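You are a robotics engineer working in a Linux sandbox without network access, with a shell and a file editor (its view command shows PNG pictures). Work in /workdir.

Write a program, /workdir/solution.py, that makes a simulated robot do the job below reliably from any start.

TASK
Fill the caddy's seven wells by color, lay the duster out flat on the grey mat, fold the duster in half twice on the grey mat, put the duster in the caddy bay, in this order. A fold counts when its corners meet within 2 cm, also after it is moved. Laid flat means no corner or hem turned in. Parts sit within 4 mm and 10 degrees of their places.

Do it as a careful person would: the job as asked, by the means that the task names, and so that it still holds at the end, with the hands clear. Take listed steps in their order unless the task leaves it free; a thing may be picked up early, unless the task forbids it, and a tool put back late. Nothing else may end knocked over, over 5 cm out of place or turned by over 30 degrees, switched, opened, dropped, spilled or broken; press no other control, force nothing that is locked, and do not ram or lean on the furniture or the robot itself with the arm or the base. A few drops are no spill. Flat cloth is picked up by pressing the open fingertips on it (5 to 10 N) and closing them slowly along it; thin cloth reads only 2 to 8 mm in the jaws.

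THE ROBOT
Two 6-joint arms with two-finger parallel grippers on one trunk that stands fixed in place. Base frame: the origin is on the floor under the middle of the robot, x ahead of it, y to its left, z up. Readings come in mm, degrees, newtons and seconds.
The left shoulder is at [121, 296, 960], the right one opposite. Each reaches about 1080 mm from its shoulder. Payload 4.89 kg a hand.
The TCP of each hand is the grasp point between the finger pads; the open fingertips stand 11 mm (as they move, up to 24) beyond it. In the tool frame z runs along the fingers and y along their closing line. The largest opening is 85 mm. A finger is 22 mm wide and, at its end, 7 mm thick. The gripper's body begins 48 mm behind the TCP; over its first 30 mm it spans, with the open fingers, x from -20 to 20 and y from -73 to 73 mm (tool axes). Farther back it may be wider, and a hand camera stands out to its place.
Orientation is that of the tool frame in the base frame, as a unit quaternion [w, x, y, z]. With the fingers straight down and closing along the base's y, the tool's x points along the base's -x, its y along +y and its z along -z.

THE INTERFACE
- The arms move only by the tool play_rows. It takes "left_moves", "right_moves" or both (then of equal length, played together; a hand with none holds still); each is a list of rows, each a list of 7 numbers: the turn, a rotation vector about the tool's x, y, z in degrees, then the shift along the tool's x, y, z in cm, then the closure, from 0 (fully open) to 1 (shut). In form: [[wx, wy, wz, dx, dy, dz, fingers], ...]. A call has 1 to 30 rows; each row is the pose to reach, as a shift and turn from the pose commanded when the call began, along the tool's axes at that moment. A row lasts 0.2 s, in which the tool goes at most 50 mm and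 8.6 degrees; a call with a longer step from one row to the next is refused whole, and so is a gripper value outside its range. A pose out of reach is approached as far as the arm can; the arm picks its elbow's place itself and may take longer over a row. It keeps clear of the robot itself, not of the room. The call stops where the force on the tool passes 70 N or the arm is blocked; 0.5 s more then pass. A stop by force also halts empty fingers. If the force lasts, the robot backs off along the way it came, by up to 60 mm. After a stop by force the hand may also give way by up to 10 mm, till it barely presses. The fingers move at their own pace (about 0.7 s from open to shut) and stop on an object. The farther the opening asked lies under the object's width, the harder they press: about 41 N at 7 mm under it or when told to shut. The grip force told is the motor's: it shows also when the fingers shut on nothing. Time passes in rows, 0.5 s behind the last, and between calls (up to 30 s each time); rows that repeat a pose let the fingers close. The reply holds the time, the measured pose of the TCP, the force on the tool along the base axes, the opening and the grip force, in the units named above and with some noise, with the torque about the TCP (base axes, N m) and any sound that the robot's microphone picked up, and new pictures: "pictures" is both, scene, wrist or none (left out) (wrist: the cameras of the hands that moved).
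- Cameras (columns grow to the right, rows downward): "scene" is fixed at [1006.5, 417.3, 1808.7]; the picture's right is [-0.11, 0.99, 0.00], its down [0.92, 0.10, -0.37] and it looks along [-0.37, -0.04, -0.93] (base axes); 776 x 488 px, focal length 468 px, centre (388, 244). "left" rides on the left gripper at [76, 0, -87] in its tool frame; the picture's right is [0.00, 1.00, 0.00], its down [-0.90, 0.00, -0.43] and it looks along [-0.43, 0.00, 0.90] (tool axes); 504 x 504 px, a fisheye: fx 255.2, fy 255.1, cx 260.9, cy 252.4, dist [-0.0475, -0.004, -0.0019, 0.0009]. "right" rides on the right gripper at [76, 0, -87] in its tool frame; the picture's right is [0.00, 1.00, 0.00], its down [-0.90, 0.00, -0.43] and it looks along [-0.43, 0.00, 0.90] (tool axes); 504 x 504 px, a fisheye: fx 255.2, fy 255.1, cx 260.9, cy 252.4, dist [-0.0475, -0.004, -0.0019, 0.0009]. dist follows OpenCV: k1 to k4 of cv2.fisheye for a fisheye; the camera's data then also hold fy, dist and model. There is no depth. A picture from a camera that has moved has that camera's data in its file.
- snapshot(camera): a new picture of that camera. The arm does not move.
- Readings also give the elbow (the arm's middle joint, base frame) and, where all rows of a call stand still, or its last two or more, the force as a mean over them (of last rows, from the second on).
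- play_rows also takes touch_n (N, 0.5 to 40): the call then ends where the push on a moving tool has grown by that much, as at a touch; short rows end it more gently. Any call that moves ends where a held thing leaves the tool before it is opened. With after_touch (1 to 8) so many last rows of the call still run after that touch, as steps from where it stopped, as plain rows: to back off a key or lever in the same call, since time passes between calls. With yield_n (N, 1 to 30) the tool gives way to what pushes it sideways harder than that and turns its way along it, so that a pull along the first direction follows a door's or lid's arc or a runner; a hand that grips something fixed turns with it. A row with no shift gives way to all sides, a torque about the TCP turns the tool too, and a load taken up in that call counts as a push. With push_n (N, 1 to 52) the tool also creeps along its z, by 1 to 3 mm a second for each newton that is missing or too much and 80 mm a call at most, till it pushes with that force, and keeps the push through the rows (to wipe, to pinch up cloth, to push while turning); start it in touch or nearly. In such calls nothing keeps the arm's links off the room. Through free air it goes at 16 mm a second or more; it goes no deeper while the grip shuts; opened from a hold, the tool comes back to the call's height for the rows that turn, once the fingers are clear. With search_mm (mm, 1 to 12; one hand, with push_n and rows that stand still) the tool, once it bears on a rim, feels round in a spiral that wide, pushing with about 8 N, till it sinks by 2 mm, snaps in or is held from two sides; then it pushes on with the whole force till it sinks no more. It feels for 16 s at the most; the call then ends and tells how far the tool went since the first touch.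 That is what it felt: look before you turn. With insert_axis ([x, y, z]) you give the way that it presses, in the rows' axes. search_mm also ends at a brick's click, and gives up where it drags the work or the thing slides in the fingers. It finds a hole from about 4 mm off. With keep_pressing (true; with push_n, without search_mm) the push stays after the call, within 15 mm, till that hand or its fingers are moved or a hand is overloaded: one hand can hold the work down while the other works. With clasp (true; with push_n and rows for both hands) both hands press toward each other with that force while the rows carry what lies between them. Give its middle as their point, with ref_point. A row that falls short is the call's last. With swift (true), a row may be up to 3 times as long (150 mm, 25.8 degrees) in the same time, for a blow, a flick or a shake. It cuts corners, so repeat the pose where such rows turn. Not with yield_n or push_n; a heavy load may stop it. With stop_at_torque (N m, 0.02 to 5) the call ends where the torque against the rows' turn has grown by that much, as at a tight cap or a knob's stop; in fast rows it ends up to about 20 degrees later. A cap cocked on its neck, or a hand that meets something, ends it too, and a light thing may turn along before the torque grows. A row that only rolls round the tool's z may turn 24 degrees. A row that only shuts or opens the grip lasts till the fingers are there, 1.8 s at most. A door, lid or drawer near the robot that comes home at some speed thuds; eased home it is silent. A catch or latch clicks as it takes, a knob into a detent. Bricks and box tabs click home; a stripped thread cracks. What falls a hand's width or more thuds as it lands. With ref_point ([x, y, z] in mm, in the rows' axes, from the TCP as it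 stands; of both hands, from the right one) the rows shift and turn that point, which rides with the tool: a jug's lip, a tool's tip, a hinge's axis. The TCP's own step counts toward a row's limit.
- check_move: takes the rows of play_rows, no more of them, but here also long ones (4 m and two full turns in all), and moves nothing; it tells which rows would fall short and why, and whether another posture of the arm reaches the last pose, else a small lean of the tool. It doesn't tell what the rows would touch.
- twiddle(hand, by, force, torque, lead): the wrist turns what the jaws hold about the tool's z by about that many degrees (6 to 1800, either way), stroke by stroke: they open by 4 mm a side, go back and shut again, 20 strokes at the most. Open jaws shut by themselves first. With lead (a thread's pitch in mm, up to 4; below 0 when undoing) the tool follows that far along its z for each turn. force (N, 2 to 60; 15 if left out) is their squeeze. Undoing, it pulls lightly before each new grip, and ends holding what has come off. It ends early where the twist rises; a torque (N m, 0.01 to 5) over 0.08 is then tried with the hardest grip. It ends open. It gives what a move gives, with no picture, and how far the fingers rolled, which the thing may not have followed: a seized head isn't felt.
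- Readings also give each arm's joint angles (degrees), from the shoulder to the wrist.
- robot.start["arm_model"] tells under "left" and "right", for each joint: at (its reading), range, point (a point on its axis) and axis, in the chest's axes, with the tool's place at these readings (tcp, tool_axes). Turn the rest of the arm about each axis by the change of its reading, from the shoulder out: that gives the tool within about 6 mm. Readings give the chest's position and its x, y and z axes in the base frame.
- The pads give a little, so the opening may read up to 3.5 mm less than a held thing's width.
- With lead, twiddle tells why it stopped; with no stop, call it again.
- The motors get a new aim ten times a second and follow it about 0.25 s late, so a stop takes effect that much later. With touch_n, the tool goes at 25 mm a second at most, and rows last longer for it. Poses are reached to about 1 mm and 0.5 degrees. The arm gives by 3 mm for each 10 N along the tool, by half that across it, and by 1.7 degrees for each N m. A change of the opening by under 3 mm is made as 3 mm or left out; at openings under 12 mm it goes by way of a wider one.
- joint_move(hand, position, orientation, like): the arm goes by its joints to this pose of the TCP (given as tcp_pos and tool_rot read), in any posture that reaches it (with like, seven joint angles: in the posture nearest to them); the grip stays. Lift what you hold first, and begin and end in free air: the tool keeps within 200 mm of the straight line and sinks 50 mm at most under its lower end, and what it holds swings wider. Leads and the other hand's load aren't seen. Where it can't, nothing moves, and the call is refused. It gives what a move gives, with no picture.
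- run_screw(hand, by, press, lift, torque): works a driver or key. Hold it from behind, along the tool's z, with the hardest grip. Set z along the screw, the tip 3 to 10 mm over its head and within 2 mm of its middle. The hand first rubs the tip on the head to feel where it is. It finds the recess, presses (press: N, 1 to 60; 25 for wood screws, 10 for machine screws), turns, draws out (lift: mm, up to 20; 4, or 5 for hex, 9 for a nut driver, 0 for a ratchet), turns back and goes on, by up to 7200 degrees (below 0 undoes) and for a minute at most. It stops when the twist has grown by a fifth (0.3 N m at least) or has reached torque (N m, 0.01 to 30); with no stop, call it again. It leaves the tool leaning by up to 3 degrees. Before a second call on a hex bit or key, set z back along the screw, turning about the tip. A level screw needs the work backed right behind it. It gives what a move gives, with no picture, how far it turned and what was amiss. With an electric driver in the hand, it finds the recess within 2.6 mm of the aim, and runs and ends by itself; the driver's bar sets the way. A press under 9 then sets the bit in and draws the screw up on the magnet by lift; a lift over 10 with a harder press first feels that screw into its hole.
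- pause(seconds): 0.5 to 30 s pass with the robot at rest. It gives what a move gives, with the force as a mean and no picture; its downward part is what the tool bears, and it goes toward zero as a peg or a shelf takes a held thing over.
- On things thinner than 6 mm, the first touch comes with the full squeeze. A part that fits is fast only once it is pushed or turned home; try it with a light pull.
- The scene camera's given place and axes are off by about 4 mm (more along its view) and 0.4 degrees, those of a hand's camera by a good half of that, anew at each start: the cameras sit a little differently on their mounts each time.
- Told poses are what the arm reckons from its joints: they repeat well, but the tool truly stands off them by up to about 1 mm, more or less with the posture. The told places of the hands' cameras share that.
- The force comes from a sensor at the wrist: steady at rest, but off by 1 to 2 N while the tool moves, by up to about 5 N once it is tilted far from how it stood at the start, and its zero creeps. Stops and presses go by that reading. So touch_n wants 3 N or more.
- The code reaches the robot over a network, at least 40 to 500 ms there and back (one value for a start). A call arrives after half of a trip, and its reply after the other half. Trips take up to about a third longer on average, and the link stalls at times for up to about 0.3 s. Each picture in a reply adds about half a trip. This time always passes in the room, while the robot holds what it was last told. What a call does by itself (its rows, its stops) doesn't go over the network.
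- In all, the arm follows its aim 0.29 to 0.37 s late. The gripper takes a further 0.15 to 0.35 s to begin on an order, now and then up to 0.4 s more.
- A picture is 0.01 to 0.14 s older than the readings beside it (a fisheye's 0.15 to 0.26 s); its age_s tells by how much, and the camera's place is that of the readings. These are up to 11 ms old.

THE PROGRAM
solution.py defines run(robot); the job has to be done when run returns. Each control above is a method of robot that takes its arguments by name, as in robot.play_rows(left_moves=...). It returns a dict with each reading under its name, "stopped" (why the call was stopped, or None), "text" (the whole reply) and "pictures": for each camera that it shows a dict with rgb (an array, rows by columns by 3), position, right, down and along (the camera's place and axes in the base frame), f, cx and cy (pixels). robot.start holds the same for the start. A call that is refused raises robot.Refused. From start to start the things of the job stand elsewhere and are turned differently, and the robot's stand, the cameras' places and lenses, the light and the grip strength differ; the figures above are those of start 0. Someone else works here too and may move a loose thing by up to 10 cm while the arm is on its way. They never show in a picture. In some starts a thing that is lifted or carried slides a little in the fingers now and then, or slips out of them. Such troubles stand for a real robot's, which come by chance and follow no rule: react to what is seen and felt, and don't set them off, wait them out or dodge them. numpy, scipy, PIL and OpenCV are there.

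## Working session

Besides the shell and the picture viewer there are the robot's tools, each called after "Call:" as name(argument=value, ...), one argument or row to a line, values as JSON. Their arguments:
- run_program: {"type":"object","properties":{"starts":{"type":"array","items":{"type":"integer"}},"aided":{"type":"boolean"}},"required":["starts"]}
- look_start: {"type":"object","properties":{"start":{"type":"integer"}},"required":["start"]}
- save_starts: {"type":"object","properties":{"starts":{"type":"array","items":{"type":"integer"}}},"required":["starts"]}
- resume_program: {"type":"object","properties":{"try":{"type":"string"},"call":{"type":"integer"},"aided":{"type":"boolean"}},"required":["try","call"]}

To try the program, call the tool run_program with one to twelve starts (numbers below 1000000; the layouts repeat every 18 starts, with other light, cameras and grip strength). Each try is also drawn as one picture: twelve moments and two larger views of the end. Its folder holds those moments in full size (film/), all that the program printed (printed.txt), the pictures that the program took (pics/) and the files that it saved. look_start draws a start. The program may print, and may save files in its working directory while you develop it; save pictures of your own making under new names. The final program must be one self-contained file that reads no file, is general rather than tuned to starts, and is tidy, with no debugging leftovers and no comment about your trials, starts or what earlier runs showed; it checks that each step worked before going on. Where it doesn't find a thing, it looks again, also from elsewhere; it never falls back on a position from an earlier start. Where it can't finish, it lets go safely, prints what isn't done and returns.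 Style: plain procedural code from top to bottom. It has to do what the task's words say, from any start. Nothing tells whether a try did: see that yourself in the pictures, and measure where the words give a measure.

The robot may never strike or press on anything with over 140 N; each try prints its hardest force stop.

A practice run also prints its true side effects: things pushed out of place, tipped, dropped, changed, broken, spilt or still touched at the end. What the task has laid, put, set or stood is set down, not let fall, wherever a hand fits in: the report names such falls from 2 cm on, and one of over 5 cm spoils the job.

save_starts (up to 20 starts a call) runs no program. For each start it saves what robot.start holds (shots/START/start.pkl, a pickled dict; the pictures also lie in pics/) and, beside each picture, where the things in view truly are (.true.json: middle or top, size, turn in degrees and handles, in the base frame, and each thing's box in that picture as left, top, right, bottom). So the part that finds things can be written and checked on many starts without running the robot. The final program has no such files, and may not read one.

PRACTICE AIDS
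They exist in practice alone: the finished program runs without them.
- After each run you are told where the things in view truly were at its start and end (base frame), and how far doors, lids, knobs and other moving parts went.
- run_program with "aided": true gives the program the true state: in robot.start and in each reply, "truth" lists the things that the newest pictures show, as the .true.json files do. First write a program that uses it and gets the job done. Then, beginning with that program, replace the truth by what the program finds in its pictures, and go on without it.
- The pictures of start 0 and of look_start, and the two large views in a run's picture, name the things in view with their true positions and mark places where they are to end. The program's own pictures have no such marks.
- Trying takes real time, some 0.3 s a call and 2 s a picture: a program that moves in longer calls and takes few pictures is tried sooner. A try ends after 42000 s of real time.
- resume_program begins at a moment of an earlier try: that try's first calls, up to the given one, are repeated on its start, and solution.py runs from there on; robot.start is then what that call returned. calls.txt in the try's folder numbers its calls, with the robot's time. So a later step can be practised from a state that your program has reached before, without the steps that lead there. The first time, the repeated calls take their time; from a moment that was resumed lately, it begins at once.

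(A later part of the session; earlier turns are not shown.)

```bash
cd /workdir/dev; cat core.py see.py bench.py dbg.py
```

```text
import itertools

import cv2
import numpy as np
from scipy import ndimage
from scipy.optimize import least_squares, linear_sum_assignment
from scipy.spatial.transform import Rotation

HANDS = ('left', 'right')
UP = np.array([0.0, 0.0, 1.0])
LENS = np.array([76.0, 0.0, -87.0])        # hand camera, tool frame
TABLE, MAT_TOP = 720.0, 722.0
MAT_HALF = np.array([200.0, 220.0])
WALLS = np.array([715.0, 345.0])           # at the bench's end and behind it, from the mat's middle
ARM_RADIUS = 65.0
HAND_BULK = np.array([[85.0, 0.0, -92.0], [0.0, 62.0, -58.0], [0.0, -62.0, -58.0]])

S = {}                                     # robot, newest readings and what has been found


class Trouble(Exception):
    """A step that can't be finished."""


# ---------------------------------------------------------------- geometry

def unit(v):
    v = np.asarray(v, float)
    return v / (np.linalg.norm(v) + 1e-12)


def dist(a, b):
    return np.linalg.norm(np.asarray(a)[..., :2] - np.asarray(b)[..., :2], axis=-1)


def at(xy, z):
    return np.array([xy[0], xy[1], z], float)


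def heading(deg):
    return np.array([np.cos(np.radians(deg)), np.sin(np.radians(deg))])


def bearing(v):
    return float(np.degrees(np.arctan2(v[1], v[0])))


def wrap(deg):
    return (deg + 180.0) % 360.0 - 180.0


def axes(deg):
    """Rows: the x and y directions of a frame turned by `deg`."""
    return np.array([heading(deg), heading(deg + 90.0)])


def turn(axis, deg):
    x, y, z = unit(axis)
    K = np.array([[0.0, -z, y], [z, 0.0, -x], [-y, x, 0.0]])
    return np.eye(3) + np.sin(np.radians(deg)) * K + (1.0 - np.cos(np.radians(deg))) * K @ K


def tool_rot(yaw, tilt=0.0):
    """Fingers down, camera behind them as seen along `yaw`, fingertips swung forward by `tilt`."""
    return turn(UP, yaw) @ turn([0, 1, 0], 180.0 - tilt)


def reach_rot(yaw, tilt):
    """Fingertips swung toward `yaw` by `tilt`, with the camera above them."""
    return tool_rot(yaw + 180.0, -tilt)


# ---------------------------------------------------------------- readings and moves, in the bench's frame

def to_bench(p):
    return S['bench'] @ (np.asarray(p, float) - S['origin'])


def note(reply):
    S['now'].update({k: v for k, v in reply.items() if k != 'pictures'})
    return reply


def pose(hand):
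    w, x, y, z = S['now'][hand + '_tool_rot']
    return to_bench(S['now'][hand + '_tcp_pos']), S['bench'] @ Rotation.from_quat([x, y, z, w]).as_matrix()


def width(hand):
    return S['now'][hand + '_grip_width']


def force(hand):
    return S['bench'] @ S['now'][hand + '_force']


def closure(opening):
    return float(np.clip(1.0 - opening / 85.0, 0.0, 1.0))


def finger_length(opening):
    """How far the fingertips stand beyond the TCP."""
    return float(np.interp(opening, [0, 20, 42, 60, 85], [23.5, 23.3, 21.8, 18.5, 10.7]))


def sample(hand, stops, speed):
    """Poses and openings, one for each row, along straight legs through `stops` (place, rotation, opening, rows)."""
    p, R = pose(hand)
    w = S['opening'][hand]
    rows = []
    for stop in stops:
        q, Q, v, n = (old if new is None else new for old, new in zip((p, R, w, 1), (*stop, None, None, None)))
        spin = Rotation.from_matrix(R.T @ Q).as_rotvec()
        n = int(np.ceil(max(n, np.linalg.norm(q - p) / (0.2 * speed), np.degrees(np.linalg.norm(spin)) / 8.0)))
        rows += [(p + t * (q - p), R @ Rotation.from_rotvec(t * spin).as_matrix(), w + t * (v - w)) for t in np.arange(1, n + 1) / n]
        p, R, w = q, Q, v
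    return rows


def play(tracks, **options):
    """Plays the rows of one or both hands; tells whether they all ran."""
    n = max(len(track) for track in tracks.values())
    for first in range(0, n, 30):
        moves = {}
        for hand, track in tracks.items():
            p, R = pose(hand)
            rows = (track + [track[-1]] * n)[first:min(first + 30, n)]
            moves[hand + '_moves'] = [[*np.degrees(Rotation.from_matrix(R.T @ Q).as_rotvec()).tolist(), *(R.T @ (q - p) / 10).tolist(), closure(w)]
                                      for q, Q, w in rows]
            S['opening'][hand] = rows[-1][2]
        reply = note(S['robot'].play_rows(**moves, **options))
        if reply['stopped'] or 'short by' in reply['text']:
            if not options: log('SHORT', (reply['stopped'] or '')[:70], [l[-130:] for l in reply['text'].split('\n') if 'short by' in l]) #DBG
            return False
    return True


def move(hand, *stops, speed=220.0, **options):
    return play({hand: sample(hand, stops, speed)}, **options)


def placed(pic):
    """A picture with its camera's place and axes in the bench's frame."""
    return {**pic, 'position': to_bench(pic['position']), **{k: S['bench'] @ pic[k] for k in ('right', 'down', 'along')}}


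def snap(camera):
    pic = placed(note(S['robot'].snapshot(camera=camera))['pictures'][camera])
    pic['position'] = pic['position'] + S['lens_shift'][camera] @ [pic['right'], pic['down'], pic['along']]
    return pic


def begin(robot):
    S.update(robot=robot, now=dict(robot.start), origin=np.zeros(3), bench=np.eye(3), arms=read_arms(robot.start))
    S['opening'] = {hand: width(hand) for hand in HANDS}
    S['lens_shift'] = {camera: np.zeros(3) for camera in (*HANDS, 'scene')}


def project(pic, points):
    """Pixels of points given in the base frame."""
    d = np.asarray(points, float) - pic['position']
    x, y, z = d @ pic['right'], d @ pic['down'], d @ pic['along']
    if pic.get('model') == 'fisheye':
        r = np.hypot(x, y) + 1e-9
        t = np.arctan2(r, z)
        k = np.polyval([*pic['dist'][::-1], 1.0], t * t) * t / r
        k = np.where(t < 1.08, k, 1e3)
    else:
        k = 1.0 / np.maximum(z, 1e-3)
    return np.stack([pic['cx'] + pic['f'] * k * x, pic['cy'] + pic.get('fy', pic['f']) * k * y], -1)


def colours(pic, xy, z):
    """What the picture shows at a grid of places at height z; NaN out of view."""
    uv = project(pic, np.dstack([xy, np.broadcast_to(z, xy.shape[:2])])).astype(np.float32)
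    return cv2.remap(pic['rgb'].astype(np.float32), uv[..., 0], uv[..., 1], cv2.INTER_LINEAR, borderValue=(np.nan,) * 3)


def tone(rgb):
    return np.log(rgb + 25.0)


def fit_ring(pic, centre, z, radius, slack=3.0):
    """Centre, radius and edge share of the round edge nearest to a guess."""
    centre = np.array(centre[:2], float)
    rays = heading(np.arange(0, 360, 5.0)).T
    for reach in (slack, 1.5):
        radii = radius + np.arange(-reach - 0.5, reach + 0.6, 0.125)
        patch = np.nan_to_num(np.sqrt(colours(pic, centre + rays[:, None] * radii[None, :, None], z)))
        edge = np.linalg.norm(patch[:, 8:] - patch[:, :-8], axis=2)
        edge = cv2.GaussianBlur(edge, (7, 1), 1.5)
        found, strength = radii[4:-4][edge.argmax(1)], edge.max(1)
        A = np.column_stack([rays, np.ones(len(rays))])
        trust = np.minimum(strength / 1.0, 1.0)
        fit = np.array([0.0, 0.0, np.median(found)])
        for scale in (reach, 1.0, 0.5, 0.3, 0.3, 0.3):
            w = trust / (1 + ((A @ fit - found) / scale) ** 2) + 1e-6
            fit = np.linalg.lstsq(A * w[:, None], found * w, rcond=None)[0]
        centre, radius = centre + fit[:2], fit[2]
    return centre, radius, float(np.mean((abs(A @ fit - found) < 0.6) & (strength > 0.25)))


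def plan_grid(centre, half, step, yaw=0.0):
    """Places of a top view's pixels: columns along the frame's x, rows along its y."""
    xs, ys = (np.arange(-round(h / step), round(h / step) + 1) * step for h in half)
    return np.asarray(centre[:2], float) + np.dstack(np.meshgrid(xs, ys)) @ axes(yaw)


def contrast(image, blur):
    """Light and dark against the surroundings, from -1 to 1; 0 out of view."""
    grey = tone(image.mean(2))
    seen = np.isfinite(grey).astype(np.float32)
    grey = np.nan_to_num(grey)
    around = cv2.GaussianBlur(grey, (0, 0), blur) / (cv2.GaussianBlur(seen, (0, 0), blur) + 1e-6)
    return (np.tanh((grey - around) / 0.15) * seen).astype(np.float32)


def best_match(field, grid, pattern, yaws):
    """Score, place and turn at which a pattern fits a top view best."""
    side = int(np.hypot(*pattern.shape)) // 2
    middle = (np.array(pattern.shape[::-1]) - 1) / 2
    best = (-1.0, None, None)
    for yaw in yaws:
        A = axes(yaw).T
        turned = cv2.warpAffine(pattern, np.column_stack([A, side - A @ middle]), (2 * side + 1, 2 * side + 1))
        score = cv2.filter2D(field, -1, turned, borderType=cv2.BORDER_CONSTANT) / np.sum(pattern ** 2)
        spot = np.unravel_index(score.argmax(), score.shape)
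        best = max(best, (float(score[spot]), grid[spot], float(yaw)), key=lambda b: b[0])
    return best


def mat_edges(pic, centre, yaw, slack):
    """Points on the mat's outline near a guess of it, with the outward direction there."""
    along = np.linspace(-0.9, 0.9, 30)
    sides = np.array([[1.0, 0.0], [0.0, 1.0], [-1.0, 0.0], [0.0, -1.0]])
    spots = np.concatenate([(side + along[:, None] * side[::-1]) * MAT_HALF for side in sides]) @ axes(yaw) + centre
    outward = np.repeat(sides, len(along), axis=0)
    steps = np.arange(-slack - 3, slack + 3.1, 0.5)
    strip = colours(pic, spots[:, None] + (outward @ axes(yaw))[:, None] * steps[None, :, None], MAT_TOP).mean(2)
    rise = cv2.GaussianBlur(np.nan_to_num(strip[:, 12:] - strip[:, :-12]), (9, 1), 2.0)
    good = (rise.max(1) > 25) & np.isfinite(strip).all(1)
    return (spots + outward @ axes(yaw) * steps[6:-6][rise.argmax(1)][:, None])[good], outward[good]


def fit_mat(pic, centre, yaw):
    """The mat's middle, turn and apparent scale from its outline, and the share of the outline that fits."""
    for slack in (14.0, 6.0):
        points, outward = mat_edges(pic, centre, yaw, slack)
        if len(points) < 20:
            return centre, yaw, 1.0, 0.0
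        miss = lambda v: np.sum((points - v[:2]) @ axes(v[2]).T * outward, 1) - abs(outward) @ MAT_HALF * v[3]
        fit = least_squares(miss, [*centre, yaw, 1.0], loss='cauchy', f_scale=1.5).x
        centre, yaw = fit[:2], fit[2]
    return centre, yaw, fit[3], np.sum(abs(miss(fit)) < 2.5) / 120


def find_mat(pic):
    grid = plan_grid((750.0, 150.0), (600.0, 800.0), 6.0)
    drawn = np.where((abs(plan_grid((0, 0), MAT_HALF + 36, 6.0)) < MAT_HALF).all(2), 60.0, 160.0)
    _, centre, yaw = best_match(contrast(colours(pic, grid, MAT_TOP), 3.0), grid, contrast(drawn[..., None], 3.0), np.arange(0, 180, 3))
    return fit_mat(pic, centre, yaw if heading(yaw + 90.0) @ centre > 0 else yaw - 180.0)


def without_hand(pic):
    """A hand camera's picture with the rows that show the fingers blanked."""
    rgb = pic['rgb'].astype(np.float32)
    rgb[int(pic['cy']) + 14:] = np.nan
    return {**pic, 'rgb': rgb}


def true_up(hand, pic):
    """Corrects the hand camera's sideways place by the seam between the shut fingers: a dark line with like pads on both sides."""
    p, R = pose(hand)
    across, along = np.meshgrid(np.arange(-12.5, 12.5, 0.1), np.arange(-2.0, 16.0))
    points = p + np.dstack([np.full_like(across, 11.0), across, along]) @ R.T
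    profile = ndimage.gaussian_filter1d(tone(colours(pic, points[..., :2], points[..., 2])).mean((0, 2)), 3.0)
    around = np.lib.stride_tricks.sliding_window_view(profile, 141)
    dip = np.minimum(around[:, 45], around[:, 95]) - around[:, 70] - abs(around - around[:, ::-1]).mean(1)
    if dip.max() > 0.1:
        S['lens_shift'][hand][0] -= across[0, 70 + dip.argmax()]
    log('true_up', hand, dip.max().round(2), S['lens_shift'][hand][0].round(1)) #DBG


def colour_gap(a, b, shade=0.4):
    """Difference of two tones, in which light and shade count by this share only."""
    d = a - b
    return np.linalg.norm(d - (1.0 - shade) * d.mean(-1, keepdims=True), axis=-1)


# ---------------------------------------------------------------- the job

def shift_scene_camera(shift):
    scene = placed(S['robot'].start['pictures']['scene'])
    S['lens_shift']['scene'] += np.array([scene[k] for k in ('right', 'down', 'along')]) @ shift


def find_bench():
    """Sets the bench's frame on the mat, finds the caddy roughly and chooses the hand that leads."""
    scene = placed(S['robot'].start['pictures']['scene'])
    centre, yaw, scale, fitting = find_mat(scene)
    if fitting < 0.4:
        scene = snap('scene')
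        centre, yaw, scale, fitting = find_mat(scene)
    if fitting < 0.3:
        raise Trouble('the mat is not to be seen')
    shift_scene_camera((scene['position'] - at(centre, MAT_TOP)) * (1.0 / scale - 1.0))
    S.update(origin=at(centre, 0.0), bench=turn(UP, -yaw))
    S['caddy'] = find_caddy(placed(S['robot'].start['pictures']['scene']), (0.0, 50.0), (750.0, 330.0))[1:]
    S['oblique'] = dist(shoulder('right'), (0.0, 0.0)) > 1000.0
    S['lead'] = 'left' if S['oblique'] else 'right'


def feel_edge(hand, y):
    """Where a light touch finds the bench's edge, which is expected at `y`."""
    R, start = tool_rot(90.0), np.array([150.0, y - 22.0, TABLE - 9.0 + finger_length(0.0)])
    travel(hand, start + 110.0 * UP, R, 0.0)
    move(hand, (start + [0.0, -12.0, 15.0],), (start + [0.0, -12.0, 0.0],), (start, None, None, 2))
    touched = not move(hand, (start + [0.0, 24.0, 0.0], None, None, 22), touch_n=4.0)
    felt = fingertips(hand)[1] + 11.0
    log('felt', touched, round(felt - EDGE, 1), round(y - EDGE, 1), force(hand).round(1)) #DBG
    move(hand, (start, None, None, 2), (start + 150.0 * UP,))
    return felt if touched else y


def true_bench(hand):
    """Moves the bench's frame, and the scene camera's place with it, to where the hand sees the mat and feels the bench's edge."""
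    centre, _, _, fitting = fit_mat(without_hand(look_from(hand, np.array([0.0, -40.0]), 1100.0, 0.0)), np.zeros(2), 0.0)
    x, y = centre * (fitting > 0.35)
    shift = np.array([x, feel_edge(hand, EDGE + y) - EDGE, 0.0])
    shift_scene_camera(shift)
    S.update(origin=S['origin'] + shift @ S['bench'], caddy=(S['caddy'][0] - shift[:2], S['caddy'][1]))
    dbg_bench() #DBG



import time
T0=time.time()
def log(*a):
    with open('log.txt','a') as f: print('%4d'%S['now'].get('clock',0),*a,file=f)
def tr(name):
    return [x for x in S['now'].get('truth') or [] if x['name'] in name]
def dbg_part(xy,R):
    T=[to_bench(x['centre'])[:2] for x in tr(('paint pot','wax stick'))]
    if T:
        d=xy-min(T,key=lambda t:dist(t,xy)); log('  seen-true along,left',(axes(bearing(R[:,2]))@d).round(1))
def dbg_parts():
    if 'truth' not in S['now']: return
    S['now'].update(truth=S['robot'].snapshot(camera='scene').get('truth'))
    log('  parts',[(int(x['size'][0]),to_bench(x['centre']).round().astype(int).tolist(),x['tilt']) for x in tr(('paint pot','wax stick'))])
DROP=set()
def dbg_drop(hand,k):
    if k not in DROP: return False
    DROP.discard(k); p,R=pose(hand)
    move(hand,(p,turn(at(heading(bearing(R[:,2])+30+S['now']['clock']*37%120),0),-34 if k<3 else -20)@R)); move(hand,(None,None,width(hand)+8,1),(None,None,None,4)); move(hand,(p,R,0.0)); return True
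np.set_printoptions(precision=2,suppress=True,linewidth=170,legacy='1.25')
def dbg_cloth(tag,cam=None):
    if 'truth' not in S['now']: return
    if cam: note(S['robot'].snapshot(camera=cam))
    d=tr(('duster',))
    if not d: return log(tag,'unseen')
    d=d[0]; C=np.array([to_bench(c) for c in d['own_corners']]); C[:,2]-=722
    G=np.linalg.norm(C[:,None]-C,axis=2); pairs=min(max(G[0,1],G[2,3]),max(G[0,3],G[1,2]))
    log('TRUE',tag,' '.join('(%d,%d,%d)'%tuple(c.round()) for c in C),'top',d['top_z']-722,'open',d['lies_open'],'pairs %d all %d'%(pairs,G.max()),'w',width('left'),width('right'))
MATS=[{'top': [582.0, 547.0, 722.0], 'yaw': -45.0}, {'top': [798.0, 25.0, 722.0], 'yaw': -90.0}, {'top': [582.0, 547.0, 722.0], 'yaw': -45.0}, {'top': [798.0, 25.0, 722.0], 'yaw': -90.0}, {'top': [582.0, 547.0, 722.0], 'yaw': -45.0}, {'top': [582.0, 547.0, 722.0], 'yaw': -45.0}, {'top': [798.0, -25.0, 722.0], 'yaw': -90.0}, {'top': [798.0, -25.0, 722.0], 'yaw': -90.0}, {'top': [582.0, 547.0, 722.0], 'yaw': -45.0}, {'top': [798.0, -125.0, 722.0], 'yaw': -90.0}, {'top': [798.0, 25.0, 722.0], 'yaw': -90.0}, {'top': [582.0, 547.0, 722.0], 'yaw': -45.0}, {'top': [798.0, -25.0, 722.0], 'yaw': -90.0}, {'top': [582.0, 547.0, 722.0], 'yaw': -45.0}, {'top': [798.0, -25.0, 722.0], 'yaw': -90.0}, {'top': [798.0, -25.0, 722.0], 'yaw': -90.0}, {'top': [798.0, 25.0, 722.0], 'yaw': -90.0}, {'top': [582.0, 547.0, 722.0], 'yaw': -45.0}]
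def dbg_begin(robot,start=None):
    begin(robot)
    for h in HANDS: S['opening'][h]=width(h) if width(h)>8 else 0.0
    m=MATS[start%18] if start is not None else [x for x in note(robot.snapshot(camera='scene'))['truth'] if x['name']=='grey mat'][0]
    S['origin']=at(m['top'],0); S['bench']=turn(UP,-m['yaw'])
    S['oblique']=dist(shoulder('right'),(0,0))>1000.
    S['lead']='left' if S['oblique'] else 'right'
    S['caddy']=np.array([508.,42.]),0.
V={}
def dbg_diff(tag,cam):
    note(S['robot'].snapshot(camera=cam)); d=tr(('duster',))
    if not d: return log(tag,'unseen')
    C=np.array([to_bench(c) for c in d[0]['own_corners']])
    log(tag,'span01 %d span32 %d'%(dist(C[0],C[1]),dist(C[3],C[2])),(C[3]-C[0]).round(),(C[2]-C[1]).round(),'w',width('left'),width('right'))
def dbg_bench():
    if 'truth' not in S['now']: return
    m=[x for x in S['robot'].start['truth'] if x['name']=='grey mat'][0]
    log('# bench',to_bench(m['top'])[:2].round(1),round(wrap(m['yaw']+np.degrees(np.arctan2(S['bench'][1,0],S['bench'][0,0]))),2))
SAVED=[]
def dbg_save(tag,ring):
    import pickle
    d=tr(('duster',))
    SAVED.append((S['now']['clock'],tag,ring,np.array([to_bench(c) for c in d[0]['own_corners']]) if d else None,S['origin'],S['bench'],dict(S['lens_shift'])))
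    pickle.dump(SAVED,open('rings.pkl','wb'))
def dbg_corner(ring,toward):
    if not V.get('corner'): return
    hand,quad=S['lead'],four_corners(ring); c=quad[np.argmax(quad@heading(toward))]
    if toward<0:
        for yaw in (60.,75.,45.,90.,30.):
            R=tool_rot(yaw,25.); p=at(c-75*heading(yaw),MAT_TOP+100)-R@LENS
            if margin(hand,p,R)>0:
                travel(hand,p+60*UP,R,85.); move(hand,(p,R)); look(hand); log('CORNERPIC mat',yaw,c); dbg_cloth('corner'); move(hand,(p+100*UP,R,0.)); break
    else:
        for yaw in (0.,20.,-20.,40.,60.,90.,120.):
            R=tool_rot(yaw,15.); p=at(c-45*heading(yaw),WELL_FLOOR+150)-R@LENS
            if margin(hand,p,R)>0:
                travel(hand,p+40*UP,R,85.); move(hand,(p,R)); look(hand); log('CORNERPIC bay',yaw,c); dbg_cloth('corner'); move(hand,(p+40*UP,R,0.)); break
```

```bash
cd /workdir/dev; sed -n 1,420p cloth.py
```

```text
# ---------------------------------------------------------------- seeing the duster

SIDE = 298.0                               # of the flat duster
EDGE = -260.0                              # of the bench, from the mat's middle
OVERHANG = 17.0                            # lets the fingers take the duster by its faces
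PIN = 24.5                                 # from a fold to the finger that holds the cloth down beside it
CLOSE_LOOK = 915.0                         # height of a hand's camera with its fingers just clear of the parts
NEAREST_PINCH = 385.0                      # to a shoulder: a folded arm doesn't press evenly


def yellowness(rgb):
    return np.nan_to_num((rgb[..., :2].min(-1) - rgb[..., 2]) / (rgb[..., :2].max(-1) + 20.0))


def disc(radius):
    return cv2.getStructuringElement(cv2.MORPH_ELLIPSE, (2 * radius + 1, 2 * radius + 1))


def duster_outline(pic, z=MAT_TOP + 2.0, second=None):
    """Points 1 mm apart round the largest strongly yellow patch of the bench, counter-clockwise; None if there is none.
    A second picture fills in what is out of the first one's view."""
    grid = plan_grid((130.0, 10.0), (560.0, 330.0), 1.0)
    plan = colours(pic, grid, z)
    yellow = cv2.GaussianBlur(yellowness(np.where(np.isnan(plan), colours(second, grid, z), plan) if second else plan), (0, 0), 1.0)
    if np.sum(yellow > 0.36) < 1500:
        return None
    level = np.percentile(yellow[yellow > 0.36], 75)
    core = cv2.morphologyEx(np.uint8(yellow > 0.66 * level), cv2.MORPH_OPEN, disc(2))
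    mask = cv2.morphologyEx(cv2.dilate(core, disc(4)) & (yellow > 0.42 * level), cv2.MORPH_CLOSE, disc(2))
    rings = cv2.findContours(mask, cv2.RETR_EXTERNAL, cv2.CHAIN_APPROX_NONE)[0]
    if not rings:
        return None
    column, row = max(rings, key=cv2.contourArea)[::-1, 0].T
    ring = ndimage.gaussian_filter1d(grid[row, column], 1.5, axis=0, mode='wrap')
    run = np.cumsum(dist(ring, np.roll(ring, 1, 0)))
    return np.column_stack([np.interp(np.arange(run[-1]), run, c, period=run[-1]) for c in ring.T])


def share(ring):
    """How much of the flat duster an outline covers."""
    return cv2.contourArea(np.float32(ring)) / SIDE ** 2


def cross(a, b):
    return a[..., 0] * b[..., 1] - a[..., 1] * b[..., 0]


def stretch(ring, first, last):
    return np.roll(ring, -first, 0)[:(last - first) % len(ring) + 1]


def line_through(points):
    along, spot = cv2.fitLine(np.float32(points), cv2.DIST_HUBER, 1.0, 0.01, 0.01).reshape(2, 2).astype(float)
    return spot, along * np.sign(along @ (points[-1] - points[0]) + 1e-9)


def meeting(a, b):
    return a[0] + a[1] * cross(b[0] - a[0], b[1]) / (cross(a[1], b[1]) + 1e-9)


def four_corners(ring):
    """Where the four sides of a roughly square-cornered outline meet, counter-clockwise."""
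    marks = np.sort(cv2.convexHull(np.float32(ring[::4]), returnPoints=False)[:, 0]) * 4
    hull = ring[marks]
    spans = cross(hull[None, :, None] - hull[:, None, None], hull[None, None, :] - hull[:, None, None])
    i, j = np.unravel_index((spans.max(2) - spans.min(2)).argmax(), spans.shape[:2])
    marks = np.sort(marks[[i, spans[i, j].argmin(), j, spans[i, j].argmax()]])
    sides = [stretch(ring, a, b) for a, b in zip(marks, np.roll(marks, -1))]
    lines = [line_through(side[len(side) // 12:len(side) - len(side) // 12]) for side in sides]
    return np.array([meeting(lines[k - 1], lines[k]) for k in range(4)])


def side_lengths(ring):
    quad = four_corners(ring)
    return dist(quad, np.roll(quad, -1, 0))


def likely_corners(ring):
    """Points of an outline that may be corners of the cloth: how unlike one each is, its index, and the directions of its two hems."""
    onward, back = (np.roll(ring, -step, 0) - ring for step in (30, -30))
    angle = np.degrees(np.arctan2(cross(onward, back), np.sum(onward * back, 1))) % 360.0
    found = []
    for k in np.flatnonzero((ndimage.minimum_filter1d(angle, 61, mode='wrap') == angle) & (angle < 135.0)):
        hems = stretch(ring, k + 10, k + 70), stretch(ring, k - 70, k - 10)[::-1]
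        lines = [line_through(hem) for hem in hems]
        bent = sum(abs(cross(hem - spot, along)).max() for hem, (spot, along) in zip(hems, lines))
        skew = abs(wrap(bearing(lines[1][1]) - bearing(lines[0][1]) - 90.0))
        found.append((min(bent / 5.0, 2.0) + skew / 15.0 + min(dist(meeting(*lines), ring[k]) / 15.0, 1.5), k, lines[0][1], lines[1][1]))
    return found


def hem_at(pic, spot, outward, reach=30.0):
    """Where the yellow ends on a line through `spot`."""
    grid = plan_grid(spot, (reach, 8.0), 0.5, bearing(outward))
    profile = yellowness(colours(pic, grid, MAT_TOP + 1.0)).mean(0)
    return grid[16, np.convolve(profile, [-1, -1, -1, -1, 0, 1, 1, 1, 1], 'valid').argmax() + 4]


def hem_inside(pic, corner, along, inward, z):
    """How far inside a corner of the folded duster another layer ends, whose hem shows as a thin dark line near the direction `along`."""
    onward, offset = np.meshgrid(np.arange(8.0, 48.0), np.arange(0.0, 55.0, 0.5), indexing='ij')
    lines = []
    for slant in np.arange(-0.3, 0.31, 0.04):
        places = corner + onward[..., None] * along + (offset + slant * (onward - 8.0))[..., None] * inward
        darkness = ndimage.gaussian_filter(tone(colours(pic, places, z)[..., :2].mean(2)), 2.0, order=(0, 2))
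        lines.append(np.percentile(np.nan_to_num(darkness), 35, axis=0))
    lines = np.max(lines, axis=0)
    return offset[0, (lines > 0.0035) & (lines == ndimage.maximum_filter1d(lines, 17))].max(initial=0.0)


def survey():
    """The duster's outline with both hands drawn back; a hand's camera looks at what the scene camera misses."""
    for hand in HANDS + HANDS:
        park(hand)
    scene = snap('scene')
    ring, spots = duster_outline(scene), np.array([(0.0, -60.0), (300.0, -60.0), (0.0, 160.0), (300.0, 160.0), (-200.0, -150.0)])
    dbg_cloth('survey') #DBG
    if ring is not None:
        half = np.array(scene['rgb'].shape[1::-1]) / 2
        cut = ring[(abs(project(scene, np.insert(ring, 2, MAT_TOP, 1)) - half) > half - 3.0).any(1)]
        if not len(cut) and share(ring) > 0.08:
            return ring
        spots = [(cut if len(cut) else ring).mean(0) - [0.0, 30.0], *spots]
    for spot in spots:
        ring = duster_outline(scene, second=without_hand(look_from(S['lead'], spot, 1100.0, 0.0)))
        park(S['lead'])
        log('# second look') #DBG
        if ring is not None and share(ring) > 0.08:
            return ring
    raise Trouble('the duster is not to be seen')


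def view_over(centre, yaw, height):
    """A picture from above, taken along `yaw`, which makes it truest across that line."""
    hand, aside = S['lead'], 0.4 * (height - CLOSE_LOOK)
    views = [(at(centre + side * aside * heading(a), height) - rot(a, 8.0) @ LENS, rot(a, 8.0))
             for side, rot in ((-1.0, reach_rot), (1.0, tool_rot)) for a in (yaw, yaw + 180.0)]
    views = [view for view in views if margin(hand, *view) > 0.0]
    if views:
        travel(hand, *views[0], 0.0)
    return without_hand(look(hand) if views else look_from(hand, centre, height, 0.0))


# ---------------------------------------------------------------- planning for one or both hands

def tip_pose(tip, R, opening=0.0):
    """The TCP's place with the fingertips over `tip` and their lowest edge at its height."""
    return tip - finger_length(opening) * R[:, 2] + 11.0 * abs(R[2, 0]) * UP


def arm_gap(poses):
    """The least gap between the two arms, taken as chains of balls."""
    chains = []
    for hand, (p, R) in poses.items():
        base, elbow, fore, neck, wrist, _ = posture(hand, p, R)[2]
        side, flange = neck - fore, p - 110.0 * R[:, 2]
        links = [(base + side, elbow + side, 70.0), (elbow, fore, 50.0), (neck, wrist, 50.0), (wrist, flange, 50.0), (flange, p, 30.0), (flange, p + R @ LENS, 30.0)]
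        chains.append(np.concatenate([np.linspace([*a, radius], [*b, radius], 12) for a, b, radius in links]))
    a, b = chains[0][:, None], chains[-1]
    return np.min(np.linalg.norm(a[..., :3] - b[:, :3], axis=2) - a[..., 3] - b[:, 3]) if len(chains) > 1 else np.inf


def reaching(hand, tip, R, opening=0.0):
    """TCP and rotation that bring the fingertips to `tip`, swung outward as far as the reach asks for, and that swing
    (degrees; infinite if none does). Near the bench both fingertips stay at one height."""
    height, outward = tip[2] - MAT_TOP, np.cross(at(tip - shoulder(hand), 0.0), UP)
    pivots = [R[:, 1] * np.sign(R[:, 1] @ outward + 1e-9)] * int(height < 20.0) + [outward] * int(height > 10.0)
    for axis, swing in itertools.product(pivots, range(0, 58, 3)):
        Q = turn(axis, swing) @ R
        if min(margin(hand, tip_pose(tip + rise * UP, Q), Q) for rise in (0.0, 70.0 * (height < 20.0))) > 6.0:
            return tip_pose(tip, Q, opening), Q, swing
    return tip_pose(tip, R, opening), R, np.inf


def splayed(tip, yaw, other):
    """The tool's rotation along `yaw`, leaning away from the other hand's fingertips where they are close."""
    return tool_rot(yaw, np.clip((240.0 - dist(tip, other)) / 5.0, 0.0, 22.0) * np.sign(heading(yaw) @ (other - tip)[:2]))


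def plan_ways(ways):
    """Fingertip places and rotations along each hand's way, a list of places and closing directions that begins with the pinch;
    None if the arms can't go there."""
    choices = []
    for (hand, way), other in zip(ways.items(), reversed(ways.values())):
        choices.append([])
        for side in (90.0, -90.0):
            track = [(tip, splayed(tip, closing + side, near)) for (tip, closing), (near, _) in zip(way, other)]
            poses = [reaching(hand, *stop) for stop in track]
            swings, rolls = np.array([(swing, posture(hand, p, R)[1]) for p, R, swing in poses]).T
            if swings.max() < np.inf and np.all(abs(np.diff(rolls)) < 150.0) and dist(way[0][0], shoulder(hand)) > NEAREST_PINCH:
                above = poses[0][0] + 70.0 * UP, poses[0][1]
                choices[-1].append((swings.max() + 2 * swings[0] + abs(rolls).max() / 10, track, [above] + [stop[:2] for stop in poses]))
    for combination in sorted(itertools.product(*choices), key=lambda c: sum(choice[0] for choice in c)):
        if all(arm_gap(dict(zip(ways, poses))) > 12.0 for poses in zip(*[choice[2] for choice in combination])):
            return dict(zip(ways, [choice[1] for choice in combination]))
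    return None


def bar_ways(grips, route):
    """Ways for two hands that hold the ends of a line of cloth. `grips` gives each hand's pinch as place and closing direction,
    `route` the line's middle, height, bearing from the left hand to the right, and length."""
    ways = {}
    for hand, sign in zip(HANDS, (-0.5, 0.5)):
        xy, closing = grips[hand]
        ways[hand] = [(at(xy, MAT_TOP), closing)]
        across = 90.0 * round(wrap(closing - route[0][2]) / 90.0)
        ways[hand] += [(at(middle + sign * length * heading(yaw), MAT_TOP + z), yaw + across) for middle, z, yaw, length in route]
    return ways


def swung(grips, height, start, yaw):
    """A route that lifts a line of cloth to this height and takes it, turning, to a new place."""
    line = grips['right'][0] - grips['left'][0]
    middle, length = (grips['right'][0] + grips['left'][0]) / 2, np.linalg.norm(line)
    turning = wrap(yaw - bearing(line))
    steps = [(0.0, 60.0), (0.25, height), (0.5, height), (0.75, height), (1.0, height)]
    return [(middle + t * (start - middle), z, bearing(line) + t * turning, length) for t, z in steps]


# ---------------------------------------------------------------- handling cloth

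def together(*legs, speed=150.0, **options):
    """Moves hands in step. Each leg gives, by hand, (place, rotation, opening) and the least number of rows."""
    now = {hand: (*pose(hand), S['opening'][hand]) for stops, _ in legs for hand in stops}
    tracks = {hand: [] for hand in now}
    for stops, rows in legs:
        for hand, old in now.items():
            now[hand] = p, R, _ = [a if b is None else b for a, b in zip(old, (*stops.get(hand, ()), None, None, None))]
            rows = max(rows, np.linalg.norm(p - old[0]) / (0.2 * speed), np.degrees(Rotation.from_matrix(old[1].T @ R).magnitude()) / 8.0)
        for hand in now:
            tracks[hand].append((*now[hand], np.ceil(rows)))
    return play({hand: sample(hand, track, speed) for hand, track in tracks.items()}, **options)


def shifted(hands, shift):
    return {hand: (pose(hand)[0] + shift,) for hand in hands}


def opened(hands, opening):
    return {hand: (None, None, opening) for hand in hands}


def has_cloth(hands):
    return all(0.8 < width(hand) < 18.0 for hand in hands)


def press(grips, opening, push=7.5, floor=MAT_TOP):
    """Sets the open fingertips on the cloth, at a place and with a rotation for each hand."""
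    over = lambda z: {hand: (tip_pose(at(xy, floor + z), R, opening), R, opening) for hand, (xy, R) in grips.items()}
    together((over(22.0), 2), (over(7.0), 3))
    together((opened(grips, opening), 7), push_n=push)


def gather(hands, push=7.5):
    """Closes the pressed fingers slowly along the cloth and eases off."""
    if not together((opened(hands, 0.0), 9), ({}, 2), push_n=push) and 'force' not in (S['now']['stopped'] or ''):
        log('  GATHER CUT', S['now']['text'][:400].replace('\n', ' '), [S['now'][h + '_joint angles'] for h in hands]) #DBG
        together((opened(hands, 0.0), 1), ({}, 3), push_n=push)
    log('  gathered', [(round(force(hand)[2], 1), width(hand)) for hand in hands], S['now']['stopped'] or '') #DBG
    together((shifted(hands, 6.0 * UP), 2), ({}, 2))
    return has_cloth(hands)


def follow(tracks, first, last=None, speed=130.0):
    """Takes the held cloth along a part of the planned tracks, keeping each hand as far off its track as it is now.
    Tells whether the cloth is still in the fingers."""
    off = {hand: track[first - 1][1].T @ at(fingertips(hand) - track[first - 1][0], 0.0) for hand, track in tracks.items()}
    legs = [({hand: reaching(hand, tip + at(R @ off[hand], 0.0), R)[:2] for hand, (tip, R) in zip(tracks, stops)}, 1) for stops in zip(*tracks.values())]
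    arrived = together(*legs[first:last], speed=speed)
    if not arrived: log('LOST', [width(hand) for hand in HANDS]) #DBG
    return has_cloth(tracks) and (arrived or together(legs[first:last][-1], speed=speed) or has_cloth(tracks))


def fingertips(hand):
    p, R = pose(hand)
    return p + finger_length(S['opening'][hand]) * R[:, 2]


def rise_clear(hands):
    """Lifts the empty hands off the bench, drawing the right one aside where the arms would meet."""
    together((shifted(hands, 26.0 * UP), 3))
    (p, R), left = pose('right'), pose('left')
    if arm_gap({'left': left, 'right': (p + 70.0 * UP, R)}) < 25.0:
        aside = [p + at(120.0 * heading(yaw), 15.0) for yaw in range(0, 360, 30)]
        move('right', (max(aside, key=lambda q: min(arm_gap({'left': left, 'right': (q, R)}), 3.0 * margin('right', q, R))), R))
    together((shifted(hands, 35.0 * UP), 2))


def let_go(hands, opening=30.0):
    """Lays down whatever still hangs from the hands, opens and rises."""
    laden = [hand for hand in hands if S['opening'][hand] == 0.0 and has_cloth([hand]) and fingertips(hand)[2] > MAT_TOP + 50.0]
    if len(laden) == 1:
        hand, tip = laden[0], fingertips(laden[0])
        park(HANDS[hand == 'left'])
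        goals = [reaching(hand, at([20.0, -20.0] + 150.0 * heading(yaw), MAT_TOP + 20.0), pose(hand)[1]) for yaw in range(0, 360, 30)]
        move(hand, max(goals, key=lambda goal: dist(goal[0], tip) - goal[2])[:2], speed=130.0)
    elif laden:
        together((shifted(laden, (MAT_TOP + 25.0 - min(fingertips(hand)[2] for hand in laden)) * UP), 1), speed=130.0)
    hands = laden or hands
    together((opened(hands, opening), 3), ({}, 2))
    rise_clear(hands)


def iron(strokes, length=85.0, floor=MAT_TOP):
    """Holds the cloth down with one fingertip while the other slides outward over it, turning out what is turned in.
    `strokes` gives, by hand, the place that is held, the outward direction and the tool's rotation."""
    spread = lambda opening, z: {hand: (tip_pose(at(held + opening / 2 * outward, z[hand]), R, opening), R, opening) for hand, (held, outward, R) in strokes.items()}
    together((spread(14.0, dict.fromkeys(strokes, floor + 35.0)), 2))
    press({hand: (held + 7.0 * outward, R) for hand, (held, outward, R) in strokes.items()}, 14.0, 6.0, floor)
    level = {hand: fingertips(hand)[2] - 11.0 * abs(R[2, 0]) for hand, (_, _, R) in strokes.items()}
    together(*[(spread(opening, level), 1) for opening in np.linspace(18.0, length, int(length / 5))], ({}, 2), push_n=6.0)
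    log('  ironed', [(force(h).round().tolist(), width(h)) for h in strokes], S['now']['stopped'] or '') #DBG
    together((shifted(strokes, 8.0 * UP), 2), (shifted(strokes, 40.0 * UP), 1))


def level_spot(xy, R, opening, inward):
    """The nearest place inward where both fingertips stand on one side of the mat's edge."""
    for spot in xy + np.arange(0.0, 45.0, 3.0)[:, None] * inward:
        first, second = ((abs(spot + side * (opening / 2 + 3.0) * R[:2, 1]) < MAT_HALF).all() for side in (-1.0, 1.0))
        if first == second:
            return spot
    return xy


def arrive(poses):
    """Brings the hands to their poses one after the other; where the arms would meet on the way, in the other order."""
    for first in (S['lead'], *HANDS):
        order = sorted(poses, key=lambda hand: hand != first)
        if all(travel(hand, *poses[hand]) for hand in order):
            return True
        for hand in order[::-1] + order:
            park(hand)
    return False


def hover(tracks, opening):
    """Brings the hands over the pinches that their tracks begin with."""
    rotation = {hand: reaching(hand, *track[0])[1] for hand, track in tracks.items()}
    return arrive({hand: (tip_pose(tracks[hand][0][0] + 70.0 * UP, R), R, opening) for hand, R in rotation.items()})


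def pinch_corners(tracks, corners, opening):
    """Looks at each corner from close above, corrects the aim by what it sees, and pinches."""
    if not hover(tracks, 85.0):
        return False
    grips = {}
    for hand, (corner, inward) in corners.items():
        ring, R = duster_outline(look(hand)), reaching(hand, *tracks[hand][0])[1]
        near = [] if ring is None else ring[dist(ring, corner) < 28.0]
        if len(near) < 20:
            return False
        seen = near[np.argmin(near @ inward)]
        log('  corner', hand, corner, seen - corner) #DBG
        grips[hand] = level_spot(tracks[hand][0][0][:2] + seen - corner, R, opening, inward), R
    press(grips, opening)
    return gather(list(grips))


# ---------------------------------------------------------------- laying the duster flat

def room_to_pinch(xy):
    """Whether the open fingers find the bench here, clear of the caddy."""
    return not over_caddy(xy, 45.0) and xy[1] > EDGE + 22.0


def tip_grips(ring, toward):
    """Pinches at the likely corners of an outline, those farthest along `toward` first: the corner with its inward direction,
    and the pinch's place with its closing direction."""
    grips = []
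    for _, k, onward, back in sorted(likely_corners(ring), key=lambda c: c[0] - ring[c[1]] @ toward):
        for hem, across in itertools.permutations(sorted((onward, back), key=lambda along: -along @ toward)):
            grips.append(((ring[k], unit(onward + back)), (ring[k] + 31.0 * hem + 13.0 * across, bearing(hem))))
    return [grip for grip in grips if room_to_pinch(grip[1][0])]


def drag_by_corner(grips, goal, ahead, stops):
    """Takes the duster by the first corner that the hand reaches and gets hold of, and draws it along `ahead` to the goal.
    `stops` are places on the way, as their distances before the goal and their heights."""
    hand, missed = S['lead'], []
    for (held, (xy, closing)), turning in itertools.product(grips, (1.0, 0.5, 0.0)):
        trailing = closing + turning * wrap(bearing(-ahead) - bearing(held[1]))
        way = [(at(xy, MAT_TOP), closing), (at(xy + 25.0 * ahead, MAT_TOP + 60.0), closing)]
        way += [(at(goal - short * ahead, MAT_TOP + z), trailing) for short, z in (*stops, (30.0, 65.0), (-5.0, 35.0), (0.0, 18.0))]
        tracks = len(missed) < 3 and closing not in missed and plan_ways({hand: way})
        if tracks:
            log('drag', held[0], round(closing), stops[0]) #DBG
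            pinched = pinch_corners(tracks, {hand: held}, 45.0)
            if pinched:
                follow(tracks, 1)
            let_go([hand], 45.0)
            if pinched:
                return
            missed.append(closing)


def drag_onto_mat(ring):
    """Draws the duster low across the mat by one corner, which opens it out behind."""
    goal = np.array([-140.0, -10.0])
    ahead = unit(goal - ring.mean(0))
    drag_by_corner(tip_grips(ring, ahead / 40.0), goal, ahead, [(0.65 * dist(ring, goal).min(), 70.0)])


def lift_from_bay(ring):
    """Takes the duster back to the mat by a pinch near its last fold."""
    hand, bay = S['lead'], on_caddy(BAY)
    spot = bay + [np.clip(ring[abs(ring[:, 1] - bay[1]) < 10.0, 0].max() - bay[0] - 40.0, 0.0, 40.0), 0.0]
    stops = ((spot, 6.0, 0.0), (spot, 60.0, 0.0), (bay - [30.0, 0.0], 290.0, 0.0), ((260.0, -170.0), 290.0, 45.0),
             ((40.0, -190.0), 250.0, 90.0), ((30.0, -130.0), 150.0, 90.0), ((20.0, 30.0), 80.0, 90.0), ((20.0, 70.0), 20.0, 90.0))
    tracks = plan_ways({hand: [(at(xy, MAT_TOP + z), closing) for xy, z, closing in stops]})
    log('# lift', bool(tracks)) #DBG
    if tracks and hover(tracks, 43.0):
        press({hand: (spot, reaching(hand, *tracks[hand][0])[1])}, 43.0, floor=WELL_FLOOR + 4.0)
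        if gather([hand]):
            follow(tracks, 1)
        let_go([hand], 45.0)


def lay_frame():
```

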